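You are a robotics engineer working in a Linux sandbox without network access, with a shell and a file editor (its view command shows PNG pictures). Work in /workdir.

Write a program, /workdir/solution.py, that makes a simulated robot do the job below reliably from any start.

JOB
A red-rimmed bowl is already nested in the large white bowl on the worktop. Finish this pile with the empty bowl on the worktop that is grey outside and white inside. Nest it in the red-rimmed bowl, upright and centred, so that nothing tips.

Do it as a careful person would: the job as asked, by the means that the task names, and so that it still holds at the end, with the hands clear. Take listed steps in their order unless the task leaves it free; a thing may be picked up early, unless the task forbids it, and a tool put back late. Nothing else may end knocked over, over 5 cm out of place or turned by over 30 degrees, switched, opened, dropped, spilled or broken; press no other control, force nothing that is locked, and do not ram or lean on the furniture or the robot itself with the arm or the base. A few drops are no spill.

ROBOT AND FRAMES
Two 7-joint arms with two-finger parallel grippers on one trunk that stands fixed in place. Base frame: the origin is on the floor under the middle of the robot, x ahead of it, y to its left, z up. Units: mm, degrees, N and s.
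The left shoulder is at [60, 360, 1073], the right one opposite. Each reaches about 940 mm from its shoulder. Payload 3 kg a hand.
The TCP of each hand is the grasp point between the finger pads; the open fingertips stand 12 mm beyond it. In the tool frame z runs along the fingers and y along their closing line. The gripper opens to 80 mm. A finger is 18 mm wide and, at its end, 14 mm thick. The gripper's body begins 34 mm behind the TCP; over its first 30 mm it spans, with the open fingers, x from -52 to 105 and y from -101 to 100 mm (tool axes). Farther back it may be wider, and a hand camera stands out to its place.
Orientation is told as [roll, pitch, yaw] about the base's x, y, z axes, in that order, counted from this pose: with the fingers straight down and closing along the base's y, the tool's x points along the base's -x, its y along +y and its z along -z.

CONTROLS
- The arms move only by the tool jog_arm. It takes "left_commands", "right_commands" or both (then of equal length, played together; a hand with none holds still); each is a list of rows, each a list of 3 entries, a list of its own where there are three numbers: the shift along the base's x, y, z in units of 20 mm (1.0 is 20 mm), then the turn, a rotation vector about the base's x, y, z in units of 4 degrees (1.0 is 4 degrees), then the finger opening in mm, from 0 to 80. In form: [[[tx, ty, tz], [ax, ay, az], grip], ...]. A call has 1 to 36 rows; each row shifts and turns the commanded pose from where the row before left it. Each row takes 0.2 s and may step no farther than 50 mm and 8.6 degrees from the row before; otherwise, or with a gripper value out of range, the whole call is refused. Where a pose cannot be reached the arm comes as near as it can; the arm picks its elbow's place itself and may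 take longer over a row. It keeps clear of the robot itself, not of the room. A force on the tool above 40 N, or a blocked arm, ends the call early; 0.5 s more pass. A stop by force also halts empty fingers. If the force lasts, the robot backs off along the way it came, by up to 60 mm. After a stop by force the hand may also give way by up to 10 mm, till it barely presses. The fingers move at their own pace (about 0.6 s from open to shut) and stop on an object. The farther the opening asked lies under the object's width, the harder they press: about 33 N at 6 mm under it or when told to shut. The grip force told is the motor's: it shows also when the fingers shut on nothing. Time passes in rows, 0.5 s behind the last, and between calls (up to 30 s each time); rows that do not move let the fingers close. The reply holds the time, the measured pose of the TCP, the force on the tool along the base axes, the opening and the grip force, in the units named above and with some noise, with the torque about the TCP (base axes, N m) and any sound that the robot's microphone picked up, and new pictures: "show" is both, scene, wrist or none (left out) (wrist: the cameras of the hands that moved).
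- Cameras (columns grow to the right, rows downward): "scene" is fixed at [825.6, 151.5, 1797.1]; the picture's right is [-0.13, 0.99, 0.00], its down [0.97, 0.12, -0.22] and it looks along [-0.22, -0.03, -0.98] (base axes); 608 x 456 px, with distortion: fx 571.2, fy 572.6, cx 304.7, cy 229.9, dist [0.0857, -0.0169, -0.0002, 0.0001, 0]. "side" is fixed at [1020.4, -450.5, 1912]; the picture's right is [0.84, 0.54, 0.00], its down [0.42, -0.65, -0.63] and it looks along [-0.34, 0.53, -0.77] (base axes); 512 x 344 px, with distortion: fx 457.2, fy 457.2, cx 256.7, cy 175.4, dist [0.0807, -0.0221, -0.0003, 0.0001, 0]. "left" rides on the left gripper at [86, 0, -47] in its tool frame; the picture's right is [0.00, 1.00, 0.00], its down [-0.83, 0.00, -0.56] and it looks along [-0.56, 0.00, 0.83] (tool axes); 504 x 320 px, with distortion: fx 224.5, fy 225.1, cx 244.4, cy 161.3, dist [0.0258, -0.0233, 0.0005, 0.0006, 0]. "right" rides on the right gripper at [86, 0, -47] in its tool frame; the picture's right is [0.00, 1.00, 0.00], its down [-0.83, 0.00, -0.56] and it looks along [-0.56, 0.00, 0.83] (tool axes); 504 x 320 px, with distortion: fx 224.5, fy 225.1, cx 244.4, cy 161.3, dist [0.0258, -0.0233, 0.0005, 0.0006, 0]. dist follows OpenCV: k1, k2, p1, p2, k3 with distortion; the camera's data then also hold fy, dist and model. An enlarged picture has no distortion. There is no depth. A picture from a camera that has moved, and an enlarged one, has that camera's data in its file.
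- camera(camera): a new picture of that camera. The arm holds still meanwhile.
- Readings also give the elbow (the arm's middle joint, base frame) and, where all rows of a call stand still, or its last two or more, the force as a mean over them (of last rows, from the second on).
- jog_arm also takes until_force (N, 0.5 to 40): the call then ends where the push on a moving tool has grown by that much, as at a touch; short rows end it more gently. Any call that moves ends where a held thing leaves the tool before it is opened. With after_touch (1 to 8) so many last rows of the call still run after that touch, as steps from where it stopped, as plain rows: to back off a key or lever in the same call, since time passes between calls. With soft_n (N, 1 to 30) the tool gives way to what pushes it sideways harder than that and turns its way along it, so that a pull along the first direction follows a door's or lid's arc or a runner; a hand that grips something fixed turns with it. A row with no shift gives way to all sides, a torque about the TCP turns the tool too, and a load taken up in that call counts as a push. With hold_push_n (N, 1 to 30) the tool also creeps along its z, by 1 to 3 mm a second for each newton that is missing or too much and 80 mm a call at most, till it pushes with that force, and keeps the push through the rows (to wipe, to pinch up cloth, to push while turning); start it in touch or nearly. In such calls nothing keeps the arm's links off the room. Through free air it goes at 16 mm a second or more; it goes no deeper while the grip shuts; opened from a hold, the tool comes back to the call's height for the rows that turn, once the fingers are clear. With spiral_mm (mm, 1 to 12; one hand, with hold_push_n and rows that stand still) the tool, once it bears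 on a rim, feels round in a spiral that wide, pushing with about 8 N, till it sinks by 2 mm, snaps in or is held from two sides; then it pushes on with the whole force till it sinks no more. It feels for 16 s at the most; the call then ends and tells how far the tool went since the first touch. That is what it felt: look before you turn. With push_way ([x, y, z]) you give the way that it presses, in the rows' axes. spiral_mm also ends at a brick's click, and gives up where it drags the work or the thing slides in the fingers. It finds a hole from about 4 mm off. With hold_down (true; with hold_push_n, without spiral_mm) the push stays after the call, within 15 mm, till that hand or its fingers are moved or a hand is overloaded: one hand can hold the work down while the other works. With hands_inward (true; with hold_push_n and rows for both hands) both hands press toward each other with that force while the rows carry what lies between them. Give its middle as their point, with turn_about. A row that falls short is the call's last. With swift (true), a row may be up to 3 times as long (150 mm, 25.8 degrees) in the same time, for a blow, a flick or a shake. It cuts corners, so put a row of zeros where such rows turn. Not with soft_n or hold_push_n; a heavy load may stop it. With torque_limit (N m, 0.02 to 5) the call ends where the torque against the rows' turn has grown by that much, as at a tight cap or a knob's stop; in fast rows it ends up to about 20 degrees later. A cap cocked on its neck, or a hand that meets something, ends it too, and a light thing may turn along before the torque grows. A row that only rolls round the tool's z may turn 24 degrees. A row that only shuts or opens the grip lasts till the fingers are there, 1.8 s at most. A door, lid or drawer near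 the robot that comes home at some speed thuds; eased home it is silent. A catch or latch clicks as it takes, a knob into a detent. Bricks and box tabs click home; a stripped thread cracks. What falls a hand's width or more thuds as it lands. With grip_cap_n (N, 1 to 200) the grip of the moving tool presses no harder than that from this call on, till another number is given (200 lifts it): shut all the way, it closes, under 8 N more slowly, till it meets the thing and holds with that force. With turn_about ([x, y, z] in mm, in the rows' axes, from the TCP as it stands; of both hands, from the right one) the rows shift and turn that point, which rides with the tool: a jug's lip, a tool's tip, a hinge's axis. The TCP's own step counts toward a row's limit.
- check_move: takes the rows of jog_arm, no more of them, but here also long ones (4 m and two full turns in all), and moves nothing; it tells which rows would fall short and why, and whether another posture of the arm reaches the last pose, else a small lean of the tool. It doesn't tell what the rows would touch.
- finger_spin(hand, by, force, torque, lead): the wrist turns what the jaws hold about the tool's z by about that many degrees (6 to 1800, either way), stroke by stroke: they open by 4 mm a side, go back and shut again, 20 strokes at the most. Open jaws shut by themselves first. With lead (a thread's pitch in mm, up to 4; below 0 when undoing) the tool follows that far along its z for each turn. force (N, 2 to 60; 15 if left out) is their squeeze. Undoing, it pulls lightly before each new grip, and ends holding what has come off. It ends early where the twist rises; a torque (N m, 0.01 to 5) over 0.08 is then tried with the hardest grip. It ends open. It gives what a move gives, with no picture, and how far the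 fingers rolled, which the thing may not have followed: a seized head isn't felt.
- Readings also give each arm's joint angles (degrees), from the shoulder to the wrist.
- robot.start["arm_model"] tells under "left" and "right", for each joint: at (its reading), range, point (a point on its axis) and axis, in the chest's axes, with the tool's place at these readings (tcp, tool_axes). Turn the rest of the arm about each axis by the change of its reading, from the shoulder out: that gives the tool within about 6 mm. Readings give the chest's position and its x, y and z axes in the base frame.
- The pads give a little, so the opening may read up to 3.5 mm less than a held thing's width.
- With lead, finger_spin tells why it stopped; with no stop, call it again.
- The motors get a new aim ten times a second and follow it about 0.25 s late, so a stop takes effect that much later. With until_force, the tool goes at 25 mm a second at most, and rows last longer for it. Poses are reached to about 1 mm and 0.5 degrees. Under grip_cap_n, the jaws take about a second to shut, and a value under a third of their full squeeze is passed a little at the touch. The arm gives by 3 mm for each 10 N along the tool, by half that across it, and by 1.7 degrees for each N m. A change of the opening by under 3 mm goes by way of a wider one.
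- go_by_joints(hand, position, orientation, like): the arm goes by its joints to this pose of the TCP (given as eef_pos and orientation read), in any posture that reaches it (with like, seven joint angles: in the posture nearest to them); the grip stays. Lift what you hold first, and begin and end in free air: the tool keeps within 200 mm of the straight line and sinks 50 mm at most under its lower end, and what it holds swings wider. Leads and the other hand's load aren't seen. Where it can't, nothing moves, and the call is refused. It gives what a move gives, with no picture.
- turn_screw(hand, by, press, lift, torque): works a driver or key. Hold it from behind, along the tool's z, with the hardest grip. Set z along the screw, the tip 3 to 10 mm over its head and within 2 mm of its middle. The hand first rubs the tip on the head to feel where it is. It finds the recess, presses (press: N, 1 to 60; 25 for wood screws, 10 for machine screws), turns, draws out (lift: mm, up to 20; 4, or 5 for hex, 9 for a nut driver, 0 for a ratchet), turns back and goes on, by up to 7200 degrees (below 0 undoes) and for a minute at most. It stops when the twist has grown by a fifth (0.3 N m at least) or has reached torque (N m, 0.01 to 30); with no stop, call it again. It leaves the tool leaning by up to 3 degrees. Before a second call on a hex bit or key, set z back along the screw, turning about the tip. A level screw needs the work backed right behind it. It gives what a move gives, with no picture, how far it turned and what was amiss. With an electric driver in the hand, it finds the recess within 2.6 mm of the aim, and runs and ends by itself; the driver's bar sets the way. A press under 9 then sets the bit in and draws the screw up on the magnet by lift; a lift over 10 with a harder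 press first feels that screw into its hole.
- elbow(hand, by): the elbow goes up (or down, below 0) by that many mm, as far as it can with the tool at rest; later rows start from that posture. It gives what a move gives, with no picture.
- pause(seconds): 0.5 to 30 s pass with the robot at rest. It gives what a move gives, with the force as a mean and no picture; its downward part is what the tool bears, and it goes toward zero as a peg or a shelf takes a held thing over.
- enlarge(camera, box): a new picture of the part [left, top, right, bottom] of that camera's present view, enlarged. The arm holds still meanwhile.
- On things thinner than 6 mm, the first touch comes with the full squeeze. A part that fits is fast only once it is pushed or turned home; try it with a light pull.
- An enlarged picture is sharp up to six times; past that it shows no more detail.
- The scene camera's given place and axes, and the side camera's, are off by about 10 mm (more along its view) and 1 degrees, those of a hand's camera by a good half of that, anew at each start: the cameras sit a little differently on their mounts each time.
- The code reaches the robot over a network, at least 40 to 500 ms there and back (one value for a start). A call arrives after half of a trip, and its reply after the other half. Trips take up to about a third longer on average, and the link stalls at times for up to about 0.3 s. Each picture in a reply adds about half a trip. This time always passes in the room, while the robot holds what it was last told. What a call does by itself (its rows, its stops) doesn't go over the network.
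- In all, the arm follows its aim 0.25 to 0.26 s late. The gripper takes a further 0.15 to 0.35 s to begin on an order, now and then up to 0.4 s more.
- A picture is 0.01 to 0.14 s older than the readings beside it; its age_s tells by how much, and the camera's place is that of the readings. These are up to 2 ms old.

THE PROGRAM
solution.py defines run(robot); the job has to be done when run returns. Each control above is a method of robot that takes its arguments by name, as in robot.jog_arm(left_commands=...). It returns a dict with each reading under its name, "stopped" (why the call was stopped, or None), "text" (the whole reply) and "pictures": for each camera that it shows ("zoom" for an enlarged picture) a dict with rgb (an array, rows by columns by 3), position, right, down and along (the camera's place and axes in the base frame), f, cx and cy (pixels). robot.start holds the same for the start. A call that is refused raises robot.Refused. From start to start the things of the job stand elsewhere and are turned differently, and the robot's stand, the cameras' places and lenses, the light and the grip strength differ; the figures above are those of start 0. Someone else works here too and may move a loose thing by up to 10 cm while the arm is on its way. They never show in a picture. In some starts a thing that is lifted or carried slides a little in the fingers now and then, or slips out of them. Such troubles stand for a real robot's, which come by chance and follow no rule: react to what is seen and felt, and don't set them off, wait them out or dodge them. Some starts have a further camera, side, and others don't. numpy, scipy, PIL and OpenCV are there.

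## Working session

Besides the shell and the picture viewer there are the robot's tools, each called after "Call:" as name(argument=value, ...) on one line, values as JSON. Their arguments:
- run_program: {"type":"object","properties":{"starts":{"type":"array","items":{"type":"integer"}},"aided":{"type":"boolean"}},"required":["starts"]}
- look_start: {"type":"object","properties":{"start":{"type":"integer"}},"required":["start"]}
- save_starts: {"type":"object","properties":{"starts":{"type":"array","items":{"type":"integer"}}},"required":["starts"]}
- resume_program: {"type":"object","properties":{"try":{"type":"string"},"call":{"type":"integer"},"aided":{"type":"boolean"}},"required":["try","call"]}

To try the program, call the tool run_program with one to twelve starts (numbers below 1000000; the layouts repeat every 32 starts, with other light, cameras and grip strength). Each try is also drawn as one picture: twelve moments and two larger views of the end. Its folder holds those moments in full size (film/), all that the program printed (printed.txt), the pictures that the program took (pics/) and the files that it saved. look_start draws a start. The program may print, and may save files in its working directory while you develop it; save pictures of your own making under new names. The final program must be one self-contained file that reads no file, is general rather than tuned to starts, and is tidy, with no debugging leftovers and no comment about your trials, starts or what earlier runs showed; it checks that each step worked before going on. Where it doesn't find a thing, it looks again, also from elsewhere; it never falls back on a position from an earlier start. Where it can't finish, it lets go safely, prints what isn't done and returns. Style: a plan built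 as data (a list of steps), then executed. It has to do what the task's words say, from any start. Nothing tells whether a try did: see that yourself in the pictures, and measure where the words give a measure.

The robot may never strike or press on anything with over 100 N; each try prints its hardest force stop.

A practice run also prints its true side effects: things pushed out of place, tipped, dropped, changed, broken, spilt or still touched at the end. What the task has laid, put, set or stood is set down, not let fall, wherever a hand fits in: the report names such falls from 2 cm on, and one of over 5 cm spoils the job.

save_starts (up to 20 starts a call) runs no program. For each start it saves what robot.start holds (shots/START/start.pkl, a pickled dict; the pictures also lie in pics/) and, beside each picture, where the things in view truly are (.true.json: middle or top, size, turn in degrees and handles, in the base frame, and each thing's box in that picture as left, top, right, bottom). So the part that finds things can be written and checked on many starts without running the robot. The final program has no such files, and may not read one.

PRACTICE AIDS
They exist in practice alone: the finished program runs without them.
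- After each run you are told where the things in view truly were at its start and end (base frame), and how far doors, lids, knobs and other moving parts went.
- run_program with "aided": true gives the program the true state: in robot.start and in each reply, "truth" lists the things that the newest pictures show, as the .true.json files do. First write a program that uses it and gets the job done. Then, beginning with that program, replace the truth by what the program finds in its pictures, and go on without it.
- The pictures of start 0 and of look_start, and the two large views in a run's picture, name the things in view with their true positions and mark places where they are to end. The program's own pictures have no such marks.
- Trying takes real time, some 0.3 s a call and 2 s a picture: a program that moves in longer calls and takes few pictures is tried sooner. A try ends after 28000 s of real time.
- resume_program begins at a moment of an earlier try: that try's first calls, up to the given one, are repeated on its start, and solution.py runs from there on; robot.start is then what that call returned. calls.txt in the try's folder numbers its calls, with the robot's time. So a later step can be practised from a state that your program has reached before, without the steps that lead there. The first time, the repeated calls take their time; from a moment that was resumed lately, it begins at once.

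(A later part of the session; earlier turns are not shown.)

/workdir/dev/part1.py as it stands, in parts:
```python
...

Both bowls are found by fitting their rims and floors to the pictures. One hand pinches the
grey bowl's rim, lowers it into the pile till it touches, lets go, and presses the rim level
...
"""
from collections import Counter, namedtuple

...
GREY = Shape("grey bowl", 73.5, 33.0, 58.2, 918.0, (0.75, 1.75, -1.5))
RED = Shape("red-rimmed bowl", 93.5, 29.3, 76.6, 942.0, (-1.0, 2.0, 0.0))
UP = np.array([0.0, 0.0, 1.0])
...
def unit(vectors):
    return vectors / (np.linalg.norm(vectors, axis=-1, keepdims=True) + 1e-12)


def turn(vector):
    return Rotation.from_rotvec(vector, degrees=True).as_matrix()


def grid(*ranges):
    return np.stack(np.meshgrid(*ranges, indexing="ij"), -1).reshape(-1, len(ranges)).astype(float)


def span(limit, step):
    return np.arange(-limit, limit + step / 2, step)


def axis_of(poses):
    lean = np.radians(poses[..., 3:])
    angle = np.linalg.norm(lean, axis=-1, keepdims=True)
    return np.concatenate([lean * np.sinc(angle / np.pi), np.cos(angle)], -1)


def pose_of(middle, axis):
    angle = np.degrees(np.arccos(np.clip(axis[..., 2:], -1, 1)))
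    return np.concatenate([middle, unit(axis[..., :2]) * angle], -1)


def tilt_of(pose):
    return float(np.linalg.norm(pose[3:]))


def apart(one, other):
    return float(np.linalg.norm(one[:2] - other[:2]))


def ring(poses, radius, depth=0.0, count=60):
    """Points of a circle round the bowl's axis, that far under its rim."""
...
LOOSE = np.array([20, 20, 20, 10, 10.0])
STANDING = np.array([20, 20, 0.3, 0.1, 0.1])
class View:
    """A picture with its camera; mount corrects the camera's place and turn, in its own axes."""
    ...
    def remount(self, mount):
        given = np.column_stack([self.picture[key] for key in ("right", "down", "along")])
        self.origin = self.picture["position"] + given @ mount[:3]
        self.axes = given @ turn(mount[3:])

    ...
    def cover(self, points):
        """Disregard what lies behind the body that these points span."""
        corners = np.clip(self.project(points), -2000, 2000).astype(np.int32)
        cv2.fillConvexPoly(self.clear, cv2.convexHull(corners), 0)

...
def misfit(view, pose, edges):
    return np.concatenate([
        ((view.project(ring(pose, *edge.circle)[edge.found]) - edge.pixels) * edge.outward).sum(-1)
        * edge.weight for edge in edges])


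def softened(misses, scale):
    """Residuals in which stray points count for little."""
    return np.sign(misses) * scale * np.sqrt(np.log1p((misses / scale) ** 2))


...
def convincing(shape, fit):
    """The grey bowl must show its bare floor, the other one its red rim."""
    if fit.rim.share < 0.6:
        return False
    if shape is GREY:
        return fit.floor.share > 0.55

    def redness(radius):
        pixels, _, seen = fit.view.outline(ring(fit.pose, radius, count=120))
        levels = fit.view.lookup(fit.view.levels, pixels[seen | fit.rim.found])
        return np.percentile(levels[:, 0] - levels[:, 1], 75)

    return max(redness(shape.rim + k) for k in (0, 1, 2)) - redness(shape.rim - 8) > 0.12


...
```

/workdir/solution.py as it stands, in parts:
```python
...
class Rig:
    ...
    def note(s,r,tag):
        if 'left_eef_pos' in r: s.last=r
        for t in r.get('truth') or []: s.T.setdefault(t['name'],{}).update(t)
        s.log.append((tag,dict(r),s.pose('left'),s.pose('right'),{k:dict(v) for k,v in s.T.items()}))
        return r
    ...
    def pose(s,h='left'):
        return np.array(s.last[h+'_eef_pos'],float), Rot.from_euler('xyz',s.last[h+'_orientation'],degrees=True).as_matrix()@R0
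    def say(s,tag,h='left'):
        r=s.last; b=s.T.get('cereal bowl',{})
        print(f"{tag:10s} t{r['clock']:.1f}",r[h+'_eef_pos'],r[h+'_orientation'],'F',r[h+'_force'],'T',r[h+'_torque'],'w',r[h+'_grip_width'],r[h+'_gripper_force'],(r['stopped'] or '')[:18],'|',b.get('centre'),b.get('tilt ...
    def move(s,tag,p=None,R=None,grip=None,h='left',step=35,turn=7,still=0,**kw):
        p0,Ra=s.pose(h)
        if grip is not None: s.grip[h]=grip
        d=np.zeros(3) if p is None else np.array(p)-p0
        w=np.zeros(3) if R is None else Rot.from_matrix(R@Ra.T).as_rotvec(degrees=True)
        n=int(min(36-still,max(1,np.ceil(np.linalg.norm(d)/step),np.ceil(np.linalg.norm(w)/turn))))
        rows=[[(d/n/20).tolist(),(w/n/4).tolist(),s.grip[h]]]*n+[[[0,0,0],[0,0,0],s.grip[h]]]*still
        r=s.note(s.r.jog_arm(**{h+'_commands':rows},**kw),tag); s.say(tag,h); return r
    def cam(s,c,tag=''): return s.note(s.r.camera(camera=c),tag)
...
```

View /workdir/dev/a.png

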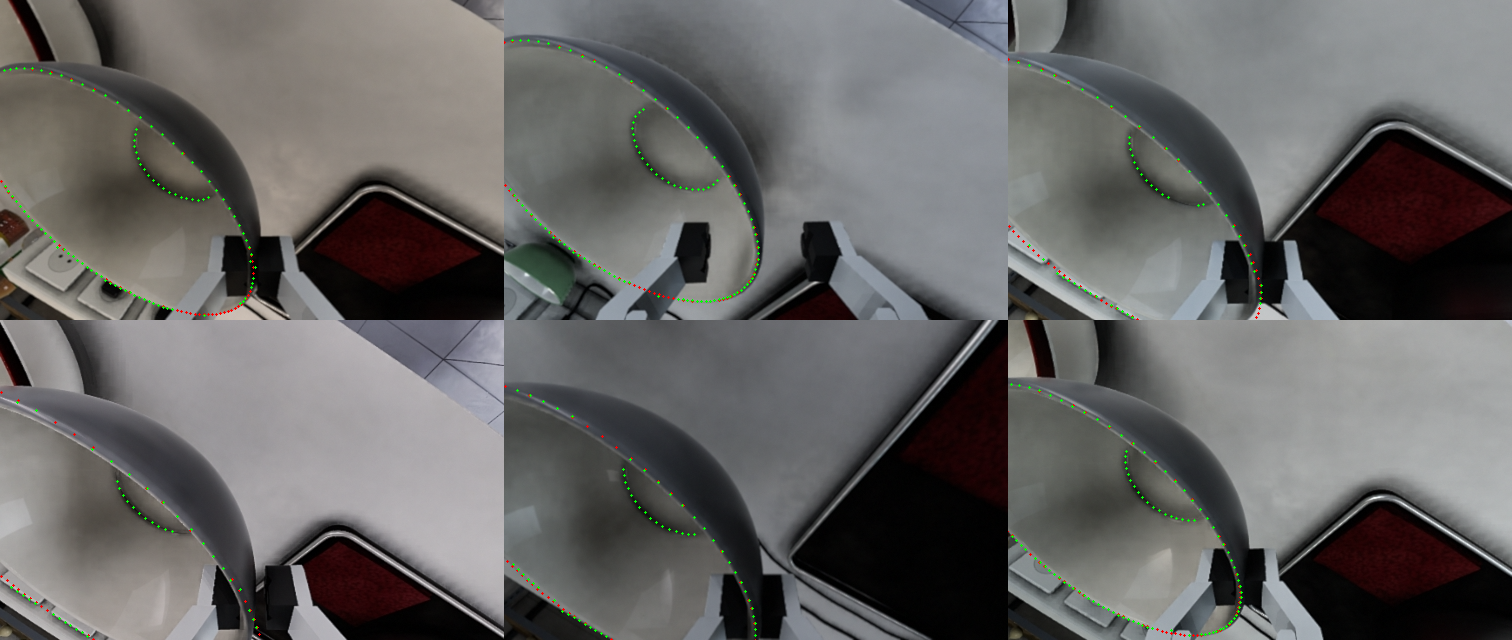

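```bash
cd /workdir; cat >> dev/part1.py <<'E'


def around(pose, reach, step, rise=0):
    """Poses like this one, shifted by up to reach sideways and rise up or down."""
    return pose + grid(span(reach, step), span(reach, step), span(rise, 4), [0], [0])


def calibrate(fits):
    """A hand camera's mount and the pile's pose, from views of it with the hand turned differently."""
    def residuals(x):
        misses = []
        for fit in fits:
            fit.view.remount(x[:6])
            misses.append(misfit(fit.view, np.r_[x[6:], RED.top, 0, 0], [fit.rim, fit.floor]))
        return np.r_[softened(np.concatenate(misses), 2) / 2, x[:3] / 4, x[3:6] / 0.4]

    x = least_squares(residuals, np.r_[np.zeros(6), fits[-1].pose[:2]]).x
    return x[:6], np.r_[x[6:], RED.top, 0, 0]
E
sed -i 's/if fit.rim.share < 0.6:/if fit.rim.share < 0.5:/' dev/part1.py
cat > dev/part2.py <<'E'


# ---------------------------------------------------------------- moving

SHOULDER = np.array([60.0, 360.0, 1073.0])
WRIST_BEHIND, WRIST_ASIDE = 207.0, 88.0
MAX_STRETCH = 713.0
FINGERTIP = 12.0
HAND_BOXES = [((-52, -101, -200), (35, 101, -34)), ((35, -25, -200), (105, 25, -34))]
OPEN_FINGERS_BOX = ((-12, -50, -34), (12, 50, FINGERTIP))


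class Setback(Exception):
    """A step's check has failed."""


class Frame(namedtuple("Frame", "position axes")):
    """A pose of the tool."""

    def shifted(self, shift):
        return Frame(self.position + shift, self.axes)

    def backed(self, distance):
        return self.shifted(-distance * self.axes[:, 2])

    def twisted(self, vector):
        return Frame(self.position, self.axes @ turn(vector))

    def carry(self, pose, other):
        """Where a bowl that is held at pose in this frame comes to be in the other one."""
        change = other.axes @ self.axes.T
        return pose_of(other.position + change @ (pose[:3] - self.position), change @ axis_of(pose))

    def touches(self, points, boxes):
        local = (points - self.position) @ self.axes
        return any(((local + 4 > low) & (local - 4 < high)).all(1).any() for low, high in boxes)


def heading(azimuth):
    return turn(azimuth * UP)[:, 0]


def spoke(pose, azimuth):
    """The direction from the middle of a bowl's rim to its point at that azimuth."""
    axis, way = axis_of(pose), heading(azimuth)
    return unit(way - (way @ axis) * axis)


def outward_from_zero(limit, step):
    return sorted(span(limit, step), key=abs)


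class Arm:
    def __init__(self, robot, hand):
        self.robot, self.hand = robot, hand
        self.side = 1 if hand == "left" else -1
        self.shoulder = SHOULDER * [1, self.side, 1]
        self.home = self.shoulder + [420, 0, 170]
        self.read(robot.start)
        self.aim = self.frame
        self.opening = 80.0

    def read(self, reply):
        self.reply = reply
        angles = Rotation.from_euler("xyz", reply[self.hand + "_orientation"], degrees=True)
        self.frame = Frame(np.array(reply[self.hand + "_eef_pos"], float), angles.as_matrix() * [-1, 1, -1])
        self.width = reply[self.hand + "_grip_width"]

    def near_side(self, place):
        """The azimuth from a place toward the shoulder."""
        return np.degrees(np.arctan2(self.shoulder[1] - place[1], self.shoulder[0] - place[0]))

    def leaning(self, way, lean, up=UP):
        """Tool axes with the hand leaning that way from up, and the fingers closing along it."""
        sine, cosine = np.sin(np.radians(lean)), np.cos(np.radians(lean))
        y, z = self.side * (sine * up - cosine * way), -cosine * up - sine * way
        return np.column_stack([np.cross(y, z), y, z])

    def reaches(self, frame):
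        x, y, z = (self.shoulder - frame.backed(WRIST_BEHIND).position) @ frame.axes
        return np.hypot(np.hypot(x, y) - WRIST_ASIDE, z) < MAX_STRETCH

    def move(self, target=None, opening=None, pace=35.0, rest=2, **options):
        """Ease along a straight line, by up to pace mm a row. Gives the reason of a stop, or None."""
        target = target or self.aim
        if opening is not None:
            self.opening = float(np.clip(opening, 0, 80))
        shift = target.position - self.aim.position
        swing = Rotation.from_matrix(target.axes @ self.aim.axes.T).as_rotvec(degrees=True)
        count = min(int(max(np.linalg.norm(shift) / pace, np.linalg.norm(swing) / 7)) + 3, 36 - rest)
        shares = np.array([min(k + 1, count - k, 3) for k in range(count)] + [0] * rest)
        rows = [[(share * shift / 20).tolist(), (share * swing / 4).tolist(), self.opening]
                for share in shares / shares.sum()]
        self.read(self.robot.jog_arm(**{self.hand + "_commands": rows}, **options))
        stop = self.reply["stopped"]
        if not stop and np.linalg.norm(self.frame.position - target.position) > 8:
            stop = "the arm fell short of its aim"
        self.aim = self.frame if stop else target
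        return stop

    def go(self, *arguments, **options):
        """A move that has to arrive."""
        stop = self.move(*arguments, **options)
        if stop:
            raise Setback(stop)


# ---------------------------------------------------------------- the job

WORKTOP = 850.0
WALL_LEAN = 18.0        # of the grey bowl's wall, just under its rim
WALL_RADIUS = 72.5
WALL_WIDTHS = (1.5, 7.5)  # what the opening reads with that wall between the pads
PINCH_DEPTH = 4.0       # of the TCP under the rim: deeper, the outer finger won't fit into the pile
SEAT = 942.0            # height of the grey rim once it is nested
CARRY_HEIGHT = 1035.0   # of the grey rim, with the bowl's foot well over the pile
TRAVEL_HEIGHT = 1035.0  # of the empty hand's TCP
LEVEL, UPRIGHT = 3.0, 7.0  # the tilt that is aimed for, and the most that is accepted
CENTRED = 10.0


class Job:
    def __init__(self, robot):
        self.robot = robot
        self.arm, self.other = Arm(robot, "left"), Arm(robot, "right")
        self.cameras = [name for name in ("scene", "left", "right", "side") if name in robot.start["pictures"]]
        self.mounts = {}
        self.pile = self.bowl = None
        self.hold = None   # (tool frame, bowl pose) as last seen together
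        self.place = None  # the free spot that the bowl was taken from

    # ---- looking

    def view(self, camera, reply=None):
        reply = reply or self.robot.camera(camera=camera)
        return View(reply["pictures"][camera], self.mounts.get(camera, np.zeros(6)))

    def look_from(self, frame, **options):
        self.arm.go(frame, show="wrist", **options)
        return self.view(self.arm.hand, self.arm.reply)

    def viewpoint(self, pose, distance=130.0):
        way = heading(self.arm.near_side(pose))
        axes = self.arm.leaning(way, WALL_LEAN)
        middle = np.r_[pose[:2], max(pose[2], GREY.top)]
        frame = Frame(middle + 60 * way + 25 * axes[:, 0], axes).backed(distance)
        for _ in range(30):
            if not self.arm.reaches(frame):
                frame = frame.shifted(10 * way)
        return frame

    def nested_poses(self):
        return self.pile + grid(span(12, 4), span(12, 4), [0, 5, 10], span(40, 4), span(40, 4))

    def spot(self, shape):
        """Rough poses of a bowl from any camera: standing, nested, or leaning near its last place."""
        families = [grid(np.arange(350, 1100, 4), span(560, 4), [shape.top], [0], [0])]
        if shape is GREY and self.bowl is not None and self.pile is not None:
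            leaning = grid(span(180, 6), span(180, 6), [0, 25, 50], span(30, 15), span(30, 15))
            families += [self.nested_poses(), leaning + np.r_[self.bowl[:2], shape.top, 0, 0]]
        views = {}
        for poses in families:
            for camera in self.cameras:
                if camera not in views:
                    views[camera] = self.view(camera)
                fit = locate(views[camera], shape, poses, tries=6)
                if fit:
                    yield fit.pose

    def sightings(self, shape):
        """Rough poses as seen from here, then with the arm drawn back, then from other places."""
        yield from self.spot(shape)
        for x, y in ((560, 360), (650, 120), (850, 0), (850, 300)):
            self.arm.go(self.viewpoint(np.array([x, y * self.arm.side, shape.top]), 320))
            yield from self.spot(shape)
        raise Setback(f"the {shape.name} is nowhere to be seen")

    def is_nested(self):
        return apart(self.bowl, self.pile) < 40 and abs(self.bowl[2] - SEAT) < 30

    def pile_points(self):
        return np.vstack([ring(self.pile, radius, depth) for radius, depth in ((95, 0), (105, 6), (95, 35))])

    # ---- holding

    def is_holding(self):
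        return self.hold is not None and self.arm.opening == 0 and self.arm.width > WALL_WIDTHS[0]

    def check_hold(self, view):
        """See how the bowl sits in the fingers now, and mask it in the view."""
        frame = self.arm.frame
        self.bowl = self.hold[0].carry(self.hold[1], frame)
        if not self.is_holding():
            raise Setback("the bowl has slipped out of the fingers")
        fit = locate(view, GREY, self.bowl[None], LOOSE / 5, blur=2)
        if not fit or fit.rim.share < 0.7:
            slides = grid(span(16, 4), span(30, 5), span(8, 8), span(4, 4), span(8, 4))
            frames = Frame(frame.position + slides[:, 3:] @ frame.axes[:, 1:].T, frame.axes @ turn(slides[:, :3]))
            slid = locate(view, GREY, frame.carry(self.bowl, frames), blur=5, tries=6)
            if slid and (not fit or slid.rim.share > fit.rim.share + 0.1):
                fit = slid
        if not fit:
            raise Setback("can't see how the bowl sits in the fingers")
        self.bowl = fit.pose
        self.hold = (frame, fit.pose)
        view.cover(np.vstack([ring(fit.pose, radius, depth) for radius, depth in ((78, 0), (70, 28), (42, 70))]))

    def levelled(self, middle):
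        """The tool frame that holds the bowl level with the middle of its rim there."""
        frame, bowl = self.hold
        righting = turn([bowl[4], -bowl[3], 0])
        offset = righting @ (frame.position - bowl[:3])
        spin = self.arm.near_side(middle) - np.degrees(np.arctan2(offset[1], offset[0]))
        for extra in outward_from_zero(70, 10):
            change = turn((spin + extra) * UP)
            target = Frame(middle + change @ offset, change @ righting @ frame.axes)
            if self.arm.reaches(target) and not target.touches(self.pile_points(), HAND_BOXES):
                return target
        raise Setback("the hand can't set the bowl down there as it is held")

    def seated(self):
        """The tool frame as the bowl comes to rest in the pile."""
        return self.levelled(np.r_[self.pile[:2], SEAT + 5])

    def over_pile(self, height):
        """The tool frame on the slanting way down into the pile, with the grey rim at that height."""
        rise = height - (SEAT + 5)
        return self.seated().shifted(rise * UP + 0.3 * max(rise - 25, 0) * heading(self.arm.near_side(self.pile)))

    def pinch(self, preferred):
        """A free grip on the rim. The hand pitches along the rim only where the reach needs it."""
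        axis = axis_of(self.bowl)
        for pitch in (0, 20, 35):
            for offset in sorted(span(90, 15), key=lambda offset: abs(offset - preferred)):
                way = spoke(self.bowl, self.arm.near_side(self.bowl) + offset)
                frame = Frame(self.bowl[:3] + WALL_RADIUS * way, self.arm.leaning(way, WALL_LEAN, axis))
                frame = frame.backed(pitch / 20 - PINCH_DEPTH).twisted([0, pitch, 0])
                corners = frame.position + grid([-52, 105], [-101, 101], [-34]) @ frame.axes.T
                if (not self.arm.reaches(frame) or corners[:, 2].min() < WORKTOP + 25
                        or frame.touches(self.pile_points(), HAND_BOXES + [OPEN_FINGERS_BOX])):
                    continue
                self.hold = (frame, self.bowl)
                try:
                    self.seated()
                    return frame
                except Setback:
                    continue
        raise Setback("no grip on the rim is free and within reach")

    def rise(self):
        """Draw the empty fingers out the way they went in, and up over everything."""
        if self.arm.frame.position[2] < TRAVEL_HEIGHT - 10:
            self.arm.move(self.arm.aim.backed(40), pace=8, rest=0)
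            self.arm.move(self.arm.aim.shifted(max(TRAVEL_HEIGHT - self.arm.aim.position[2], 0) * UP), rest=0)

    def free_hand(self):
        """After a setback: put a bowl that is still held back on its spot, and get clear."""
        arm = self.arm
        if self.is_holding():
            down = self.levelled(self.place)
            if apart(self.bowl, self.place) > 40:
                arm.move(arm.aim.shifted((CARRY_HEIGHT - self.bowl[2]) * UP), pace=20)
                arm.move(down.shifted((CARRY_HEIGHT - self.place[2]) * UP), pace=20)
            if arm.frame.position[2] > down.position[2] + 25:
                arm.move(down.shifted(25 * UP), pace=15)
            if arm.frame.position[2] > down.position[2] + 4 and self.is_holding():
                arm.move(down.shifted(-4 * UP), pace=2, until_force=2.5)
            arm.move(opening=40)
        self.hold = None
        self.rise()

    # ---- levelling

    def push_frames(self):
        """Where a fingertip meets a high part of the nested rim, and where that part is level."""
        high = np.degrees(np.arctan2(-self.bowl[4], -self.bowl[3]))
        for offset in outward_from_zero(70, 10):
            start = self.bowl[:3] + WALL_RADIUS * spoke(self.bowl, high + offset)
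            end = np.r_[self.pile[:2], SEAT] + WALL_RADIUS * heading(high + offset)
            way = heading(self.arm.near_side(end))
            for lean, roll, edge in ((12, 0, 6), (20, 0, 6), (28, 0, 6), (25, 90, 3), (40, 90, 3)):
                axes = self.arm.leaning(way, lean)
                tip = FINGERTIP * axes[:, 2] - edge * self.arm.side * axes[:, 1]
                first, last = (Frame(point - tip, axes).twisted([0, 0, roll * self.arm.side]) for point in (start, end))
                if (self.arm.reaches(first) and self.arm.reaches(last)
                        and not first.touches(ring(self.bowl, GREY.rim), HAND_BOXES)
                        and not last.touches(self.pile_points(), HAND_BOXES)):
                    return first, last
        return None

    def inspect(self):
        """Measure the pile and the grey bowl in it."""
        view = self.look_from(self.viewpoint(self.pile, 115))
        pile = locate(view, RED, around(self.pile, 110, 2), STANDING, blur=2)
        if not pile:
            raise Setback("the red rim isn't in view")
        self.pile = pile.pose
        bowl = locate(view, GREY, self.nested_poses(), blur=2)
        if not bowl:
            raise Setback("the grey bowl isn't in the pile")
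        self.bowl = bowl.pose

    # ---- the steps

    def choose_hand(self, attempt):
        self.bowl = next(self.sightings(GREY))
        if self.bowl[1] * self.arm.side < 0:
            self.arm, self.other = self.other, self.arm
        self.other.go(Frame(self.other.home, self.other.aim.axes))

    def measure_pile(self, attempt):
        self.mounts = {}
        for rough in self.sightings(RED):
            fits = []
            for roll in (-90 * self.arm.side, 0):
                rough = np.r_[rough[:2], RED.top, 0, 0]
                view = self.look_from(self.viewpoint(rough).twisted([0, 0, roll]), opening=56)
                fits.append(locate(view, RED, around(rough, 90, 3, rise=8), blur=2))
                if not fits[-1]:
                    break
                rough = fits[-1].pose
            if all(fits) and apart(fits[0].pose, fits[1].pose) < 22:
                self.mounts[self.arm.hand], self.pile = calibrate(fits)
                return

    def measure_bowl(self, attempt):
        for rough in self.sightings(GREY):
            view = self.look_from(self.viewpoint(rough), opening=56)
            fit = (locate(view, GREY, around(np.r_[rough[:2], GREY.top, 0, 0], 130, 2), blur=2)
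                   or locate(view, GREY, around(rough, 45, 3, rise=36), blur=2))
            if fit:
                self.bowl = fit.pose
                return "level the bowl" if self.is_nested() else None

    def reach_round_rim(self, attempt):
        preferred = (0, -15, 15, -30, 30)[attempt % 5]
        for _ in range(3):
            view = self.look_from(self.pinch(preferred).backed(60), opening=56)
            fit = locate(view, GREY, around(self.bowl, 20, 2), blur=2.5)
            if not fit:
                raise Setback("the bowl is no longer where it was")
            moved, self.bowl = apart(fit.pose, self.bowl), fit.pose
            if moved < 6:
                break
        if tilt_of(self.bowl) < 3 and abs(self.bowl[2] - GREY.top) < 3:
            self.bowl[2:] = GREY.top, 0, 0
        view = self.look_from(self.pinch(preferred), pace=5, until_force=6)
        fit = locate(view, GREY, around(self.bowl, 6, 2), LOOSE / 5, blur=2.5)
        if not fit or apart(fit.pose, self.bowl) > 10:
            raise Setback("the rim isn't between the fingers")

    def grip_rim(self, attempt):
        self.place = self.bowl[:3]
        view = self.look_from(self.arm.aim, opening=0)
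        if not WALL_WIDTHS[0] < self.arm.width < WALL_WIDTHS[1]:
            raise Setback(f"the fingers shut to {self.arm.width} mm, not flat on the wall")
        self.check_hold(view)

    def lift_bowl(self, attempt):
        away = np.r_[unit(self.bowl[:2] - self.pile[:2]) * np.clip(192 - apart(self.bowl, self.pile), 0, 15), 0]
        self.arm.go(self.arm.aim.shifted(12 * UP + away), pace=6, rest=0)
        self.check_hold(self.look_from(self.arm.aim.shifted((CARRY_HEIGHT - 12 - self.bowl[2]) * UP), pace=20))

    def carry_to_pile(self, attempt):
        for _ in range(4):
            view = self.look_from(self.over_pile(CARRY_HEIGHT), pace=25)
            self.check_hold(view)
            fit = locate(view, RED, around(self.pile, 110, 2), STANDING, blur=2)
            seen = fit.pose if fit else next(self.spot(RED), None)
            if seen is None:
                break
            moved, self.pile = apart(seen, self.pile), np.r_[seen[:2], RED.top, 0, 0]
            if fit and moved < 6 and tilt_of(self.bowl) < 6:
                return
        raise Setback("the pile isn't under the bowl")

    def lower_bowl(self, attempt):
        view = self.look_from(self.over_pile(SEAT + 32), pace=5, until_force=6)
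        self.check_hold(view)
        fit = locate(view, RED, around(self.pile, 8, 1), STANDING, blur=2)
        if not fit:
            raise Setback("the pile isn't under the bowl")
        self.pile = fit.pose
        seat = self.seated()
        seat = seat.shifted(np.r_[1.5 * unit(self.pile[:2] - seat.position[:2]), 0])
        self.arm.go(seat.shifted(12 * UP), pace=5)
        self.arm.move(seat.shifted(-4 * UP), pace=1, until_force=3, show="wrist")
        self.check_hold(self.view(self.arm.hand, self.arm.reply))
        if self.bowl[2] > SEAT + 15 or apart(self.bowl, self.pile) > CENTRED:
            raise Setback("the bowl hasn't come down into the pile")

    def let_go(self, attempt):
        held = self.arm.width
        self.arm.move(opening=held + 6)
        if self.arm.width < held + 2:
            raise Setback("the fingers haven't opened")
        self.arm.move(self.arm.aim.backed(35), pace=3, rest=0)

    def level_bowl(self, attempt):
        self.inspect()
        for _ in range(5):
            frames = self.push_frames() if tilt_of(self.bowl) > LEVEL else None
            if not frames:
                break
            first, last = frames
            self.arm.go(first.backed(80), opening=0, rest=0)
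            self.arm.go(first.backed(8), pace=15)
            self.arm.move(last, pace=1.5, until_force=6)
            self.rise()
            self.inspect()
        if tilt_of(self.bowl) > UPRIGHT or apart(self.bowl, self.pile) > CENTRED or not self.is_nested():
            raise Setback(f"the bowl leans by {tilt_of(self.bowl):.0f} degrees "
                          f"and is {apart(self.bowl, self.pile):.0f} mm off the middle")

    def withdraw(self, attempt):
        self.arm.go(Frame(self.arm.home, self.arm.aim.axes), opening=80)


# action checks its own result and may name a step to skip to; after a setback the plan goes on
# at back_to, until the step has failed that many times.
Step = namedtuple("Step", "name action back_to tries")
PLAN = [
    Step("choose the hand", Job.choose_hand, "choose the hand", 2),
    Step("measure the pile", Job.measure_pile, "measure the pile", 2),
    Step("measure the bowl", Job.measure_bowl, "measure the pile", 2),
    Step("reach round the rim", Job.reach_round_rim, "measure the bowl", 6),
    Step("grip the rim", Job.grip_rim, "measure the bowl", 5),
    Step("lift the bowl", Job.lift_bowl, "measure the bowl", 6),
    Step("carry it to the pile", Job.carry_to_pile, "measure the pile", 6),
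    Step("lower it into the pile", Job.lower_bowl, "measure the pile", 5),
    Step("let go", Job.let_go, "measure the pile", 2),
    Step("level the bowl", Job.level_bowl, "measure the pile", 2),
    Step("withdraw", Job.withdraw, "withdraw", 2),
]


def run(robot):
    job = Job(robot)
    names = [step.name for step in PLAN]
    failures = Counter()
    index = 0
    while index < len(PLAN):
        step = PLAN[index]
        try:
            skip_to = step.action(job, sum(failures.values()))
            index = names.index(skip_to) if skip_to else index + 1
        except (Setback, robot.Refused) as trouble:
            print(f"Setback at '{step.name}': {trouble}")
            failures[step.name] += 1
            index = names.index(step.back_to)
            with suppress(Setback, robot.Refused):
                job.free_hand()
            if failures[step.name] >= step.tries:
                with suppress(Setback, robot.Refused):
                    job.withdraw(0)
                print("Not done: " + ", ".join(names[names.index(step.name):]))
                return
    print(f"Nested: the grey bowl leans by {tilt_of(job.bowl):.1f} degrees "
          f"and is {apart(job.bowl, job.pile):.1f} mm off the middle.")
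E
sed -i 's/^from collections import Counter, namedtuple/from collections import Counter, namedtuple\nfrom contextlib import suppress/' dev/part1.py
cat > dev/hook.py <<'E'


# ---- development hook (not part of the final program)
import pickle as _pk, sys as _sys
np.set_printoptions(precision=1,suppress=True,linewidth=200,floatmode='fixed')
_run=run; _LOG=[]; _T={}; _J=[]
def _w(*a): print(*a,file=open('log.txt','a'))
def _who():
    f=_sys._getframe(2); n=[]
    while f and f.f_code.co_name not in('run',):
        if f.f_code.co_name not in('move','go','look_from','view','locate','call'): n.append(f.f_code.co_name)
        f=f.f_back
    return '<'.join(n[:2])
class _R:
    def __init__(s,r):
        s.r=r; s.start=r.start; s.Refused=r.Refused
        for t in r.start.get('truth') or []: _T.setdefault(t['name'],{}).update(t)
    def __getattr__(s,n):
        def call(**k):
            r=getattr(s.r,n)(**k); who=_who()
            for t in r.get('truth') or []: _T.setdefault(t['name'],{}).update(t)
            _LOG.append((who,dict(r),{k:dict(v) for k,v in _T.items()}))
            b=_T.get('cereal bowl',{}); nb=_T.get('noodle bowl',{})
            h='right' if 'right_commands' in k else 'left'
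            if n=='jog_arm': _w(len(_LOG),who,f"t{r['clock']:.0f}",np.array(r[h+'_eef_pos']),np.array(r[h+'_orientation']),'F',np.array(r.get(h+'_mean force',r[h+'_force'])),'w',r[h+'_grip_width'],(r['stopped'] or '')[30:56],*(('|',b.get('centre'),b.get('tilt'),nb.get('top'),nb.get('tilt')) if b else ()))
            else: _w(len(_LOG),who,n,k)
            return r
        return call
_loc=locate
def locate(view,shape,poses,*a,**k):
    f=_loc(view,shape,poses,*a,**k)
    _w('      see',shape.name[:4],len(poses),*((f.pose,f'{f.rim.share:.2f} {f.floor.share:.2f}') if f else (None,)))
    return f
_cal=calibrate
def calibrate(f):
    m=_cal(f); _w('      mount',*m); return m
def run(robot):
    try: _run(_R(robot))
    finally: _pk.dump(_LOG,open('log.pkl','wb'))
E
cat dev/part1.py dev/part2.py dev/hook.py > solution.py; python3 -c "import solution"
```

```text
(no output)
```

Call:
run_program(starts=[12,8], aided=true)

```text
start 12: the program ran to its end; ended at 80 s after 27 calls; force stops 0; side effects: none; picture: runs/005_start12/film.png
truly, at the start (base frame, mm): cereal bowl middle [612.0, 195.0, 884.0], turned 144.0 degrees; noodle bowl top [834.0, 57.0, 865.0], turned -45.0 degrees; dark red dishcloth middle [530.0, 414.0, 860.0], its own corners [[441.0, 416.0, 857.0], [528.0, 327.0, 857.0], [534.0, 329.0, 863.0], [444.0, 416.0, 863.0]], 52% lying open; domed steel lid middle [450.0, 594.0, 963.0], turned -45.0 degrees; dark steel tray middle [512.0, 556.0, 858.0], turned -45.0 degrees
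truly, at the end (base frame, mm): cereal bowl middle [832.0, 58.0, 908.0], turned 134.0 degrees; noodle bowl top [832.0, 58.0, 865.0], turned -45.0 degrees; domed steel lid middle [450.0, 594.0, 963.0], turned -45.0 degrees; dark red dishcloth middle [530.0, 414.0, 860.0], its own corners [[441.0, 416.0, 857.0], [528.0, 327.0, 857.0], [534.0, 329.0, 863.0], [444.0, 416.0, 863.0]], 52% lying open; shallow steel pan middle [450.0, 594.0, 896.0], turned -45.0 degrees; chopper cord middle [495.0, 677.0, 955.0]; dark steel tray middle [512.0, 556.0, 858.0], turned -45.0 degrees
truly, parts that move: top right drawer unit drawer slides from 0 (shut) to 495 (open) mm: 0 at the start, 0 to 0 on the way, 0 at the end; second right drawer unit drawer slides from 0 (shut) to 495 (open) mm: 0 at the start, 0 to 0 on the way, 0 at the end
Nested: the grey bowl leans by 0.5 degrees and is 1.3 mm off the middle.

start 8: the program ran to its end; ended at 257 s after 93 calls; force stops 0; side effects: none; picture: runs/005_start8/film.png
truly, at the start (base frame, mm): cereal bowl middle [699.0, 81.0, 884.0], turned -132.0 degrees; noodle bowl top [905.0, -14.0, 865.0], turned -45.0 degrees; domed steel lid middle [520.0, 523.0, 963.0], turned -45.0 degrees; dark red dishcloth middle [600.0, 343.0, 860.0], its own corners [[512.0, 346.0, 857.0], [599.0, 257.0, 857.0], [605.0, 259.0, 863.0], [515.0, 346.0, 863.0]], 52% lying open; shallow steel pan middle [520.0, 523.0, 896.0], turned -45.0 degrees; dark steel tray middle [582.0, 485.0, 858.0], turned -45.0 degrees; chopper cord middle [565.0, 606.0, 955.0]
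truly, at the end (base frame, mm): cereal bowl middle [904.0, -11.0, 909.0], turned -122.0 degrees; noodle bowl top [902.0, -13.0, 865.0], turned -44.0 degrees; domed steel lid middle [520.0, 523.0, 963.0], turned -45.0 degrees; chopper cord middle [565.0, 606.0, 955.0]; shallow steel pan middle [520.0, 523.0, 896.0], turned -45.0 degrees; dark red dishcloth middle [600.0, 343.0, 860.0], its own corners [[512.0, 346.0, 857.0], [599.0, 257.0, 857.0], [605.0, 259.0, 863.0], [515.0, 346.0, 863.0]], 52% lying open; cooker power key middle [310.0, 542.0, 910.0], slid to -0.0 (shut 0.0, open 2.0); dark steel tray middle [582.0, 485.0, 858.0], turned -45.0 degrees
truly, parts that move: top right drawer unit drawer slides from 0 (shut) to 495 (open) mm: 0 at the start, 0 to 0 on the way, 0 at the end; cooker power key slides from 0 (shut) to 2 (open) mm: -0 at the start, -0 to -0 on the way, -0 at the end; cooker more key slides from 0 (shut) to 2 (open) mm: -0 at the start, -0 to -0 on the way, -0 at the end; cooker less key slides from 0 (shut) to 2 (open) mm: -0 at the start, -0 to -0 on the way, -0 at the end; second right drawer unit drawer slides from 0 (shut) to 495 (open) mm: 0 at the start, 0 to 0 on the way, 0 at the end
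Setback at 'carry it to the pile': can't see how the bowl sits in the fingers
Setback at 'carry it to the pile': can't see how the bowl sits in the fingers
Setback at 'reach round the rim': the bowl is no longer where it was
Setback at 'lower it into the pile': can't see how the bowl sits in the fingers
Nested: the grey bowl leans by 2.2 degrees and is 1.5 mm off the middle.
```

```bash
cd /workdir && wc -l dev/part1.py dev/part2.py dev/hook.py && cat dev/part1.py
```

```text
  234 dev/part1.py
  459 dev/part2.py
   39 dev/hook.py
  732 total
"""Nest the grey bowl in the red-rimmed bowl that stands in the large white bowl.

Both bowls are found by fitting their rims and floors to the pictures. One hand pinches the
grey bowl's rim, lowers it into the pile till it touches, lets go, and presses the rim level
if it is left leaning. The steps are listed in PLAN. Units: mm, degrees and N, base frame.

A bowl's pose is [x, y, z of the middle of its rim, lean toward x, lean toward y].
"""
from collections import Counter, namedtuple
from contextlib import suppress

import cv2
import numpy as np
from scipy.ndimage import gaussian_filter1d, map_coordinates
from scipy.optimize import least_squares
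from scipy.spatial.transform import Rotation

# rim, floor: radii of the two circles that show inside a bowl; depth: how far apart they are;
# top: height of the rim where the bowl stands; colour: weights of R, G, B that bring the rim out.
Shape = namedtuple("Shape", "name rim floor depth top colour")
GREY = Shape("grey bowl", 73.5, 33.0, 58.2, 918.0, (0.75, 1.75, -1.5))
RED = Shape("red-rimmed bowl", 93.5, 29.3, 76.6, 942.0, (-1.0, 2.0, 0.0))

UP = np.array([0.0, 0.0, 1.0])


# ---------------------------------------------------------------- geometry

def unit(vectors):
    return vectors / (np.linalg.norm(vectors, axis=-1, keepdims=True) + 1e-12)


def turn(vector):
    return Rotation.from_rotvec(vector, degrees=True).as_matrix()


def grid(*ranges):
    return np.stack(np.meshgrid(*ranges, indexing="ij"), -1).reshape(-1, len(ranges)).astype(float)


def span(limit, step):
    return np.arange(-limit, limit + step / 2, step)


def axis_of(poses):
    lean = np.radians(poses[..., 3:])
    angle = np.linalg.norm(lean, axis=-1, keepdims=True)
    return np.concatenate([lean * np.sinc(angle / np.pi), np.cos(angle)], -1)


def pose_of(middle, axis):
    angle = np.degrees(np.arccos(np.clip(axis[..., 2:], -1, 1)))
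    return np.concatenate([middle, unit(axis[..., :2]) * angle], -1)


def tilt_of(pose):
    return float(np.linalg.norm(pose[3:]))


def apart(one, other):
    return float(np.linalg.norm(one[:2] - other[:2]))


def ring(poses, radius, depth=0.0, count=60):
    """Points of a circle round the bowl's axis, that far under its rim."""
    axis = axis_of(poses)[..., None, :]
    first = unit(np.cross([0.0, 1.0, 0.0], axis))
    angle = np.linspace(0, 2 * np.pi, count, endpoint=False)[:, None]
    spokes = np.cos(angle) * first + np.sin(angle) * np.cross(axis, first)
    return poses[..., None, :3] - depth * axis + radius * spokes


# ---------------------------------------------------------------- seeing

Edge = namedtuple("Edge", "circle found pixels outward weight share")
Fit = namedtuple("Fit", "pose view rim floor")

LOOSE = np.array([20, 20, 20, 10, 10.0])
STANDING = np.array([20, 20, 0.3, 0.1, 0.1])


class View:
    """A picture with its camera; mount corrects the camera's place and turn, in its own axes."""

    def __init__(self, picture, mount=np.zeros(6)):
        self.picture = picture
        self.levels = np.log(picture["rgb"].astype(np.float32) + 20)
        self.clear = np.zeros(self.levels.shape[:2], np.uint8)
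        self.clear[3:-3, 3:-3] = 1
        self.remount(mount)

    def remount(self, mount):
        given = np.column_stack([self.picture[key] for key in ("right", "down", "along")])
        self.origin = self.picture["position"] + given @ mount[:3]
        self.axes = given @ turn(mount[3:])

    def project(self, points):
        lens = self.picture
        local = (points - self.origin) @ self.axes
        x, y = (local[..., k] / np.maximum(local[..., 2], 1.0) for k in (0, 1))
        k1, k2, p1, p2, k3 = lens.get("dist", np.zeros(5))
        rr = np.minimum(x * x + y * y, 2.5)
        gain = 1 + rr * (k1 + rr * (k2 + rr * k3))
        u = x * gain + 2 * p1 * x * y + p2 * (rr + 2 * x * x)
        v = y * gain + 2 * p2 * x * y + p1 * (rr + 2 * y * y)
        return np.stack([lens["cx"] + lens["f"] * u, lens["cy"] + lens.get("fy", lens["f"]) * v], -1)

    def lookup(self, image, pixels):
        at = np.clip(np.rint(pixels), 0, np.array(self.clear.shape[::-1]) - 1).astype(int)
        return image[at[..., 1], at[..., 0]]

    def outline(self, points):
        """Pixels of a circle, their outward normals, and which of them can be seen."""
        pixels = self.project(points)
        along = unit(np.roll(pixels, -1, axis=-2) - np.roll(pixels, 1, axis=-2))
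        return pixels, along[..., ::-1] * [-1, 1], self.lookup(self.clear, pixels) > 0

    def cover(self, points):
        """Disregard what lies behind the body that these points span."""
        corners = np.clip(self.project(points), -2000, 2000).astype(np.int32)
        cv2.fillConvexPoly(self.clear, cv2.convexHull(corners), 0)

    def signal(self, shape):
        return self.levels @ np.float32(shape.colour)


def rim_scores(view, shape, poses, blur):
    """For each pose, how well its rim lies on an edge that darkens outward (0 to 1)."""
    slope = -np.stack(np.gradient(cv2.GaussianBlur(view.signal(shape), (0, 0), blur))[::-1], -1)
    slope /= np.sqrt((slope ** 2).sum(-1, keepdims=True) + (0.006 / blur) ** 2)
    scores = []
    for part in np.array_split(poses, len(poses) // 4000 + 1):
        pixels, outward, seen = view.outline(ring(part, shape.rim, count=40))
        match = np.clip((view.lookup(slope, pixels) * outward).sum(-1), 0, 1) ** 6
        scores.append((match * seen).sum(-1) / np.maximum(seen.sum(-1), 22))
    return np.concatenate(scores)


def trace(view, shape, pose, reach, floor):
    """Edge points within reach (pixels) of the rim, a step, or of the floor ring, a dark line."""
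    circle = (shape.floor, shape.depth, 40) if floor else (shape.rim, 0.0, 120)
    points = ring(pose, *circle)
    pixels, outward, seen = view.outline(points)
    offsets = span(1.5 * reach + 3, 0.5)
    samples = (pixels[:, None, None] + outward[:, None, None] * offsets[:, None, None]
               + (outward[:, ::-1] * [1, -1])[:, None, None] * span(1.5, 1.5)[:, None])
    image = view.levels[..., 1] if floor else view.signal(shape)
    profile = map_coordinates(image, [samples[..., 1], samples[..., 0]], order=1, mode="nearest")
    width = max(2.4 if floor else 1.4, reach / 2)
    if floor:
        sight = view.origin - points
        through = points + sight * (shape.depth / (sight @ axis_of(pose)))[:, None]
        seen &= np.linalg.norm(through - pose[:3], axis=1) < shape.rim - 4
        response = 1.4 * width ** 2 * gaussian_filter1d(profile.mean(-1), width, order=2, truncate=6)
    else:
        response = -1.4 * width * gaussian_filter1d(profile.mean(-1), width, order=1)
    peak = (response > np.roll(response, 1, 1)) & (response >= np.roll(response, -1, 1))
    peak &= (np.abs(offsets) <= reach) & (response > 0.006)
    best = (peak * np.minimum(response, 0.12) * np.exp(-(offsets / reach) ** 2)).argmax(1)
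    found = seen & peak.any(1)
    before, top, after = (response[found, best[found] + k] for k in (-1, 0, 1))
    shift = offsets[best[found]] + 0.25 * (after - before) / (2 * top - before - after)
    share = (np.abs(shift) < 1.2).sum() / max(seen.sum(), len(points) / 5)
    return Edge(circle, found, pixels[found] + outward[found] * shift[:, None], outward[found],
                np.minimum(top / 0.025, 1), share)


def misfit(view, pose, edges):
    return np.concatenate([
        ((view.project(ring(pose, *edge.circle)[edge.found]) - edge.pixels) * edge.outward).sum(-1)
        * edge.weight for edge in edges])


def softened(misses, scale):
    """Residuals in which stray points count for little."""
    return np.sign(misses) * scale * np.sqrt(np.log1p((misses / scale) ** 2))


def refine(view, shape, guess, slack, blur):
    pose = guess
    for reach in np.geomspace(3.5 * blur, 2, 4 if blur < 3 else 7):
        edges = [trace(view, shape, pose, reach, floor) for floor in (False, True)]
        pose = least_squares(
            lambda p: np.r_[softened(misfit(view, p, edges), reach / 3), (p - guess) / slack],
            pose, max_nfev=8).x
    return Fit(pose, view, *(trace(view, shape, pose, 2.5, floor) for floor in (False, True)))


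def convincing(shape, fit):
    """The grey bowl must show its bare floor, the other one its red rim."""
    if fit.rim.share < 0.5:
        return False
    if shape is GREY:
        return fit.floor.share > 0.55

    def redness(radius):
        pixels, _, seen = fit.view.outline(ring(fit.pose, radius, count=120))
        levels = fit.view.lookup(fit.view.levels, pixels[seen | fit.rim.found])
        return np.percentile(levels[:, 0] - levels[:, 1], 75)

    return max(redness(shape.rim + k) for k in (0, 1, 2)) - redness(shape.rim - 8) > 0.12


def locate(view, shape, poses, slack=LOOSE, blur=1.5, tries=4):
    """The best fit of a bowl near any of the given poses, or None."""
    scores = rim_scores(view, shape, poses, blur)
    fits = []
    for _ in range(tries):
        if scores.max() < 0.2:
            break
        guess = poses[scores.argmax()]
        scores[np.linalg.norm(poses - guess, axis=1) < 20 / blur] = 0
        fit = refine(view, shape, guess, slack, blur)
        if convincing(shape, fit) and (np.abs(fit.pose - guess) < [45, 45, 45, 15, 15]).all():
            fits.append(fit)
    return max(fits, key=lambda fit: fit.rim.share + 0.5 * fit.floor.share, default=None)


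def around(pose, reach, step, rise=0):
    """Poses like this one, shifted by up to reach sideways and rise up or down."""
    return pose + grid(span(reach, step), span(reach, step), span(rise, 4), [0], [0])


def calibrate(fits):
    """A hand camera's mount and the pile's pose, from views of it with the hand turned differently."""
    def residuals(x):
        misses = []
        for fit in fits:
            fit.view.remount(x[:6])
            misses.append(misfit(fit.view, np.r_[x[6:], RED.top, 0, 0], [fit.rim, fit.floor]))
        return np.r_[softened(np.concatenate(misses), 2) / 2, x[:3] / 4, x[3:6] / 0.4]

    x = least_squares(residuals, np.r_[np.zeros(6), fits[-1].pose[:2]]).x
    return x[:6], np.r_[x[6:], RED.top, 0, 0]
```

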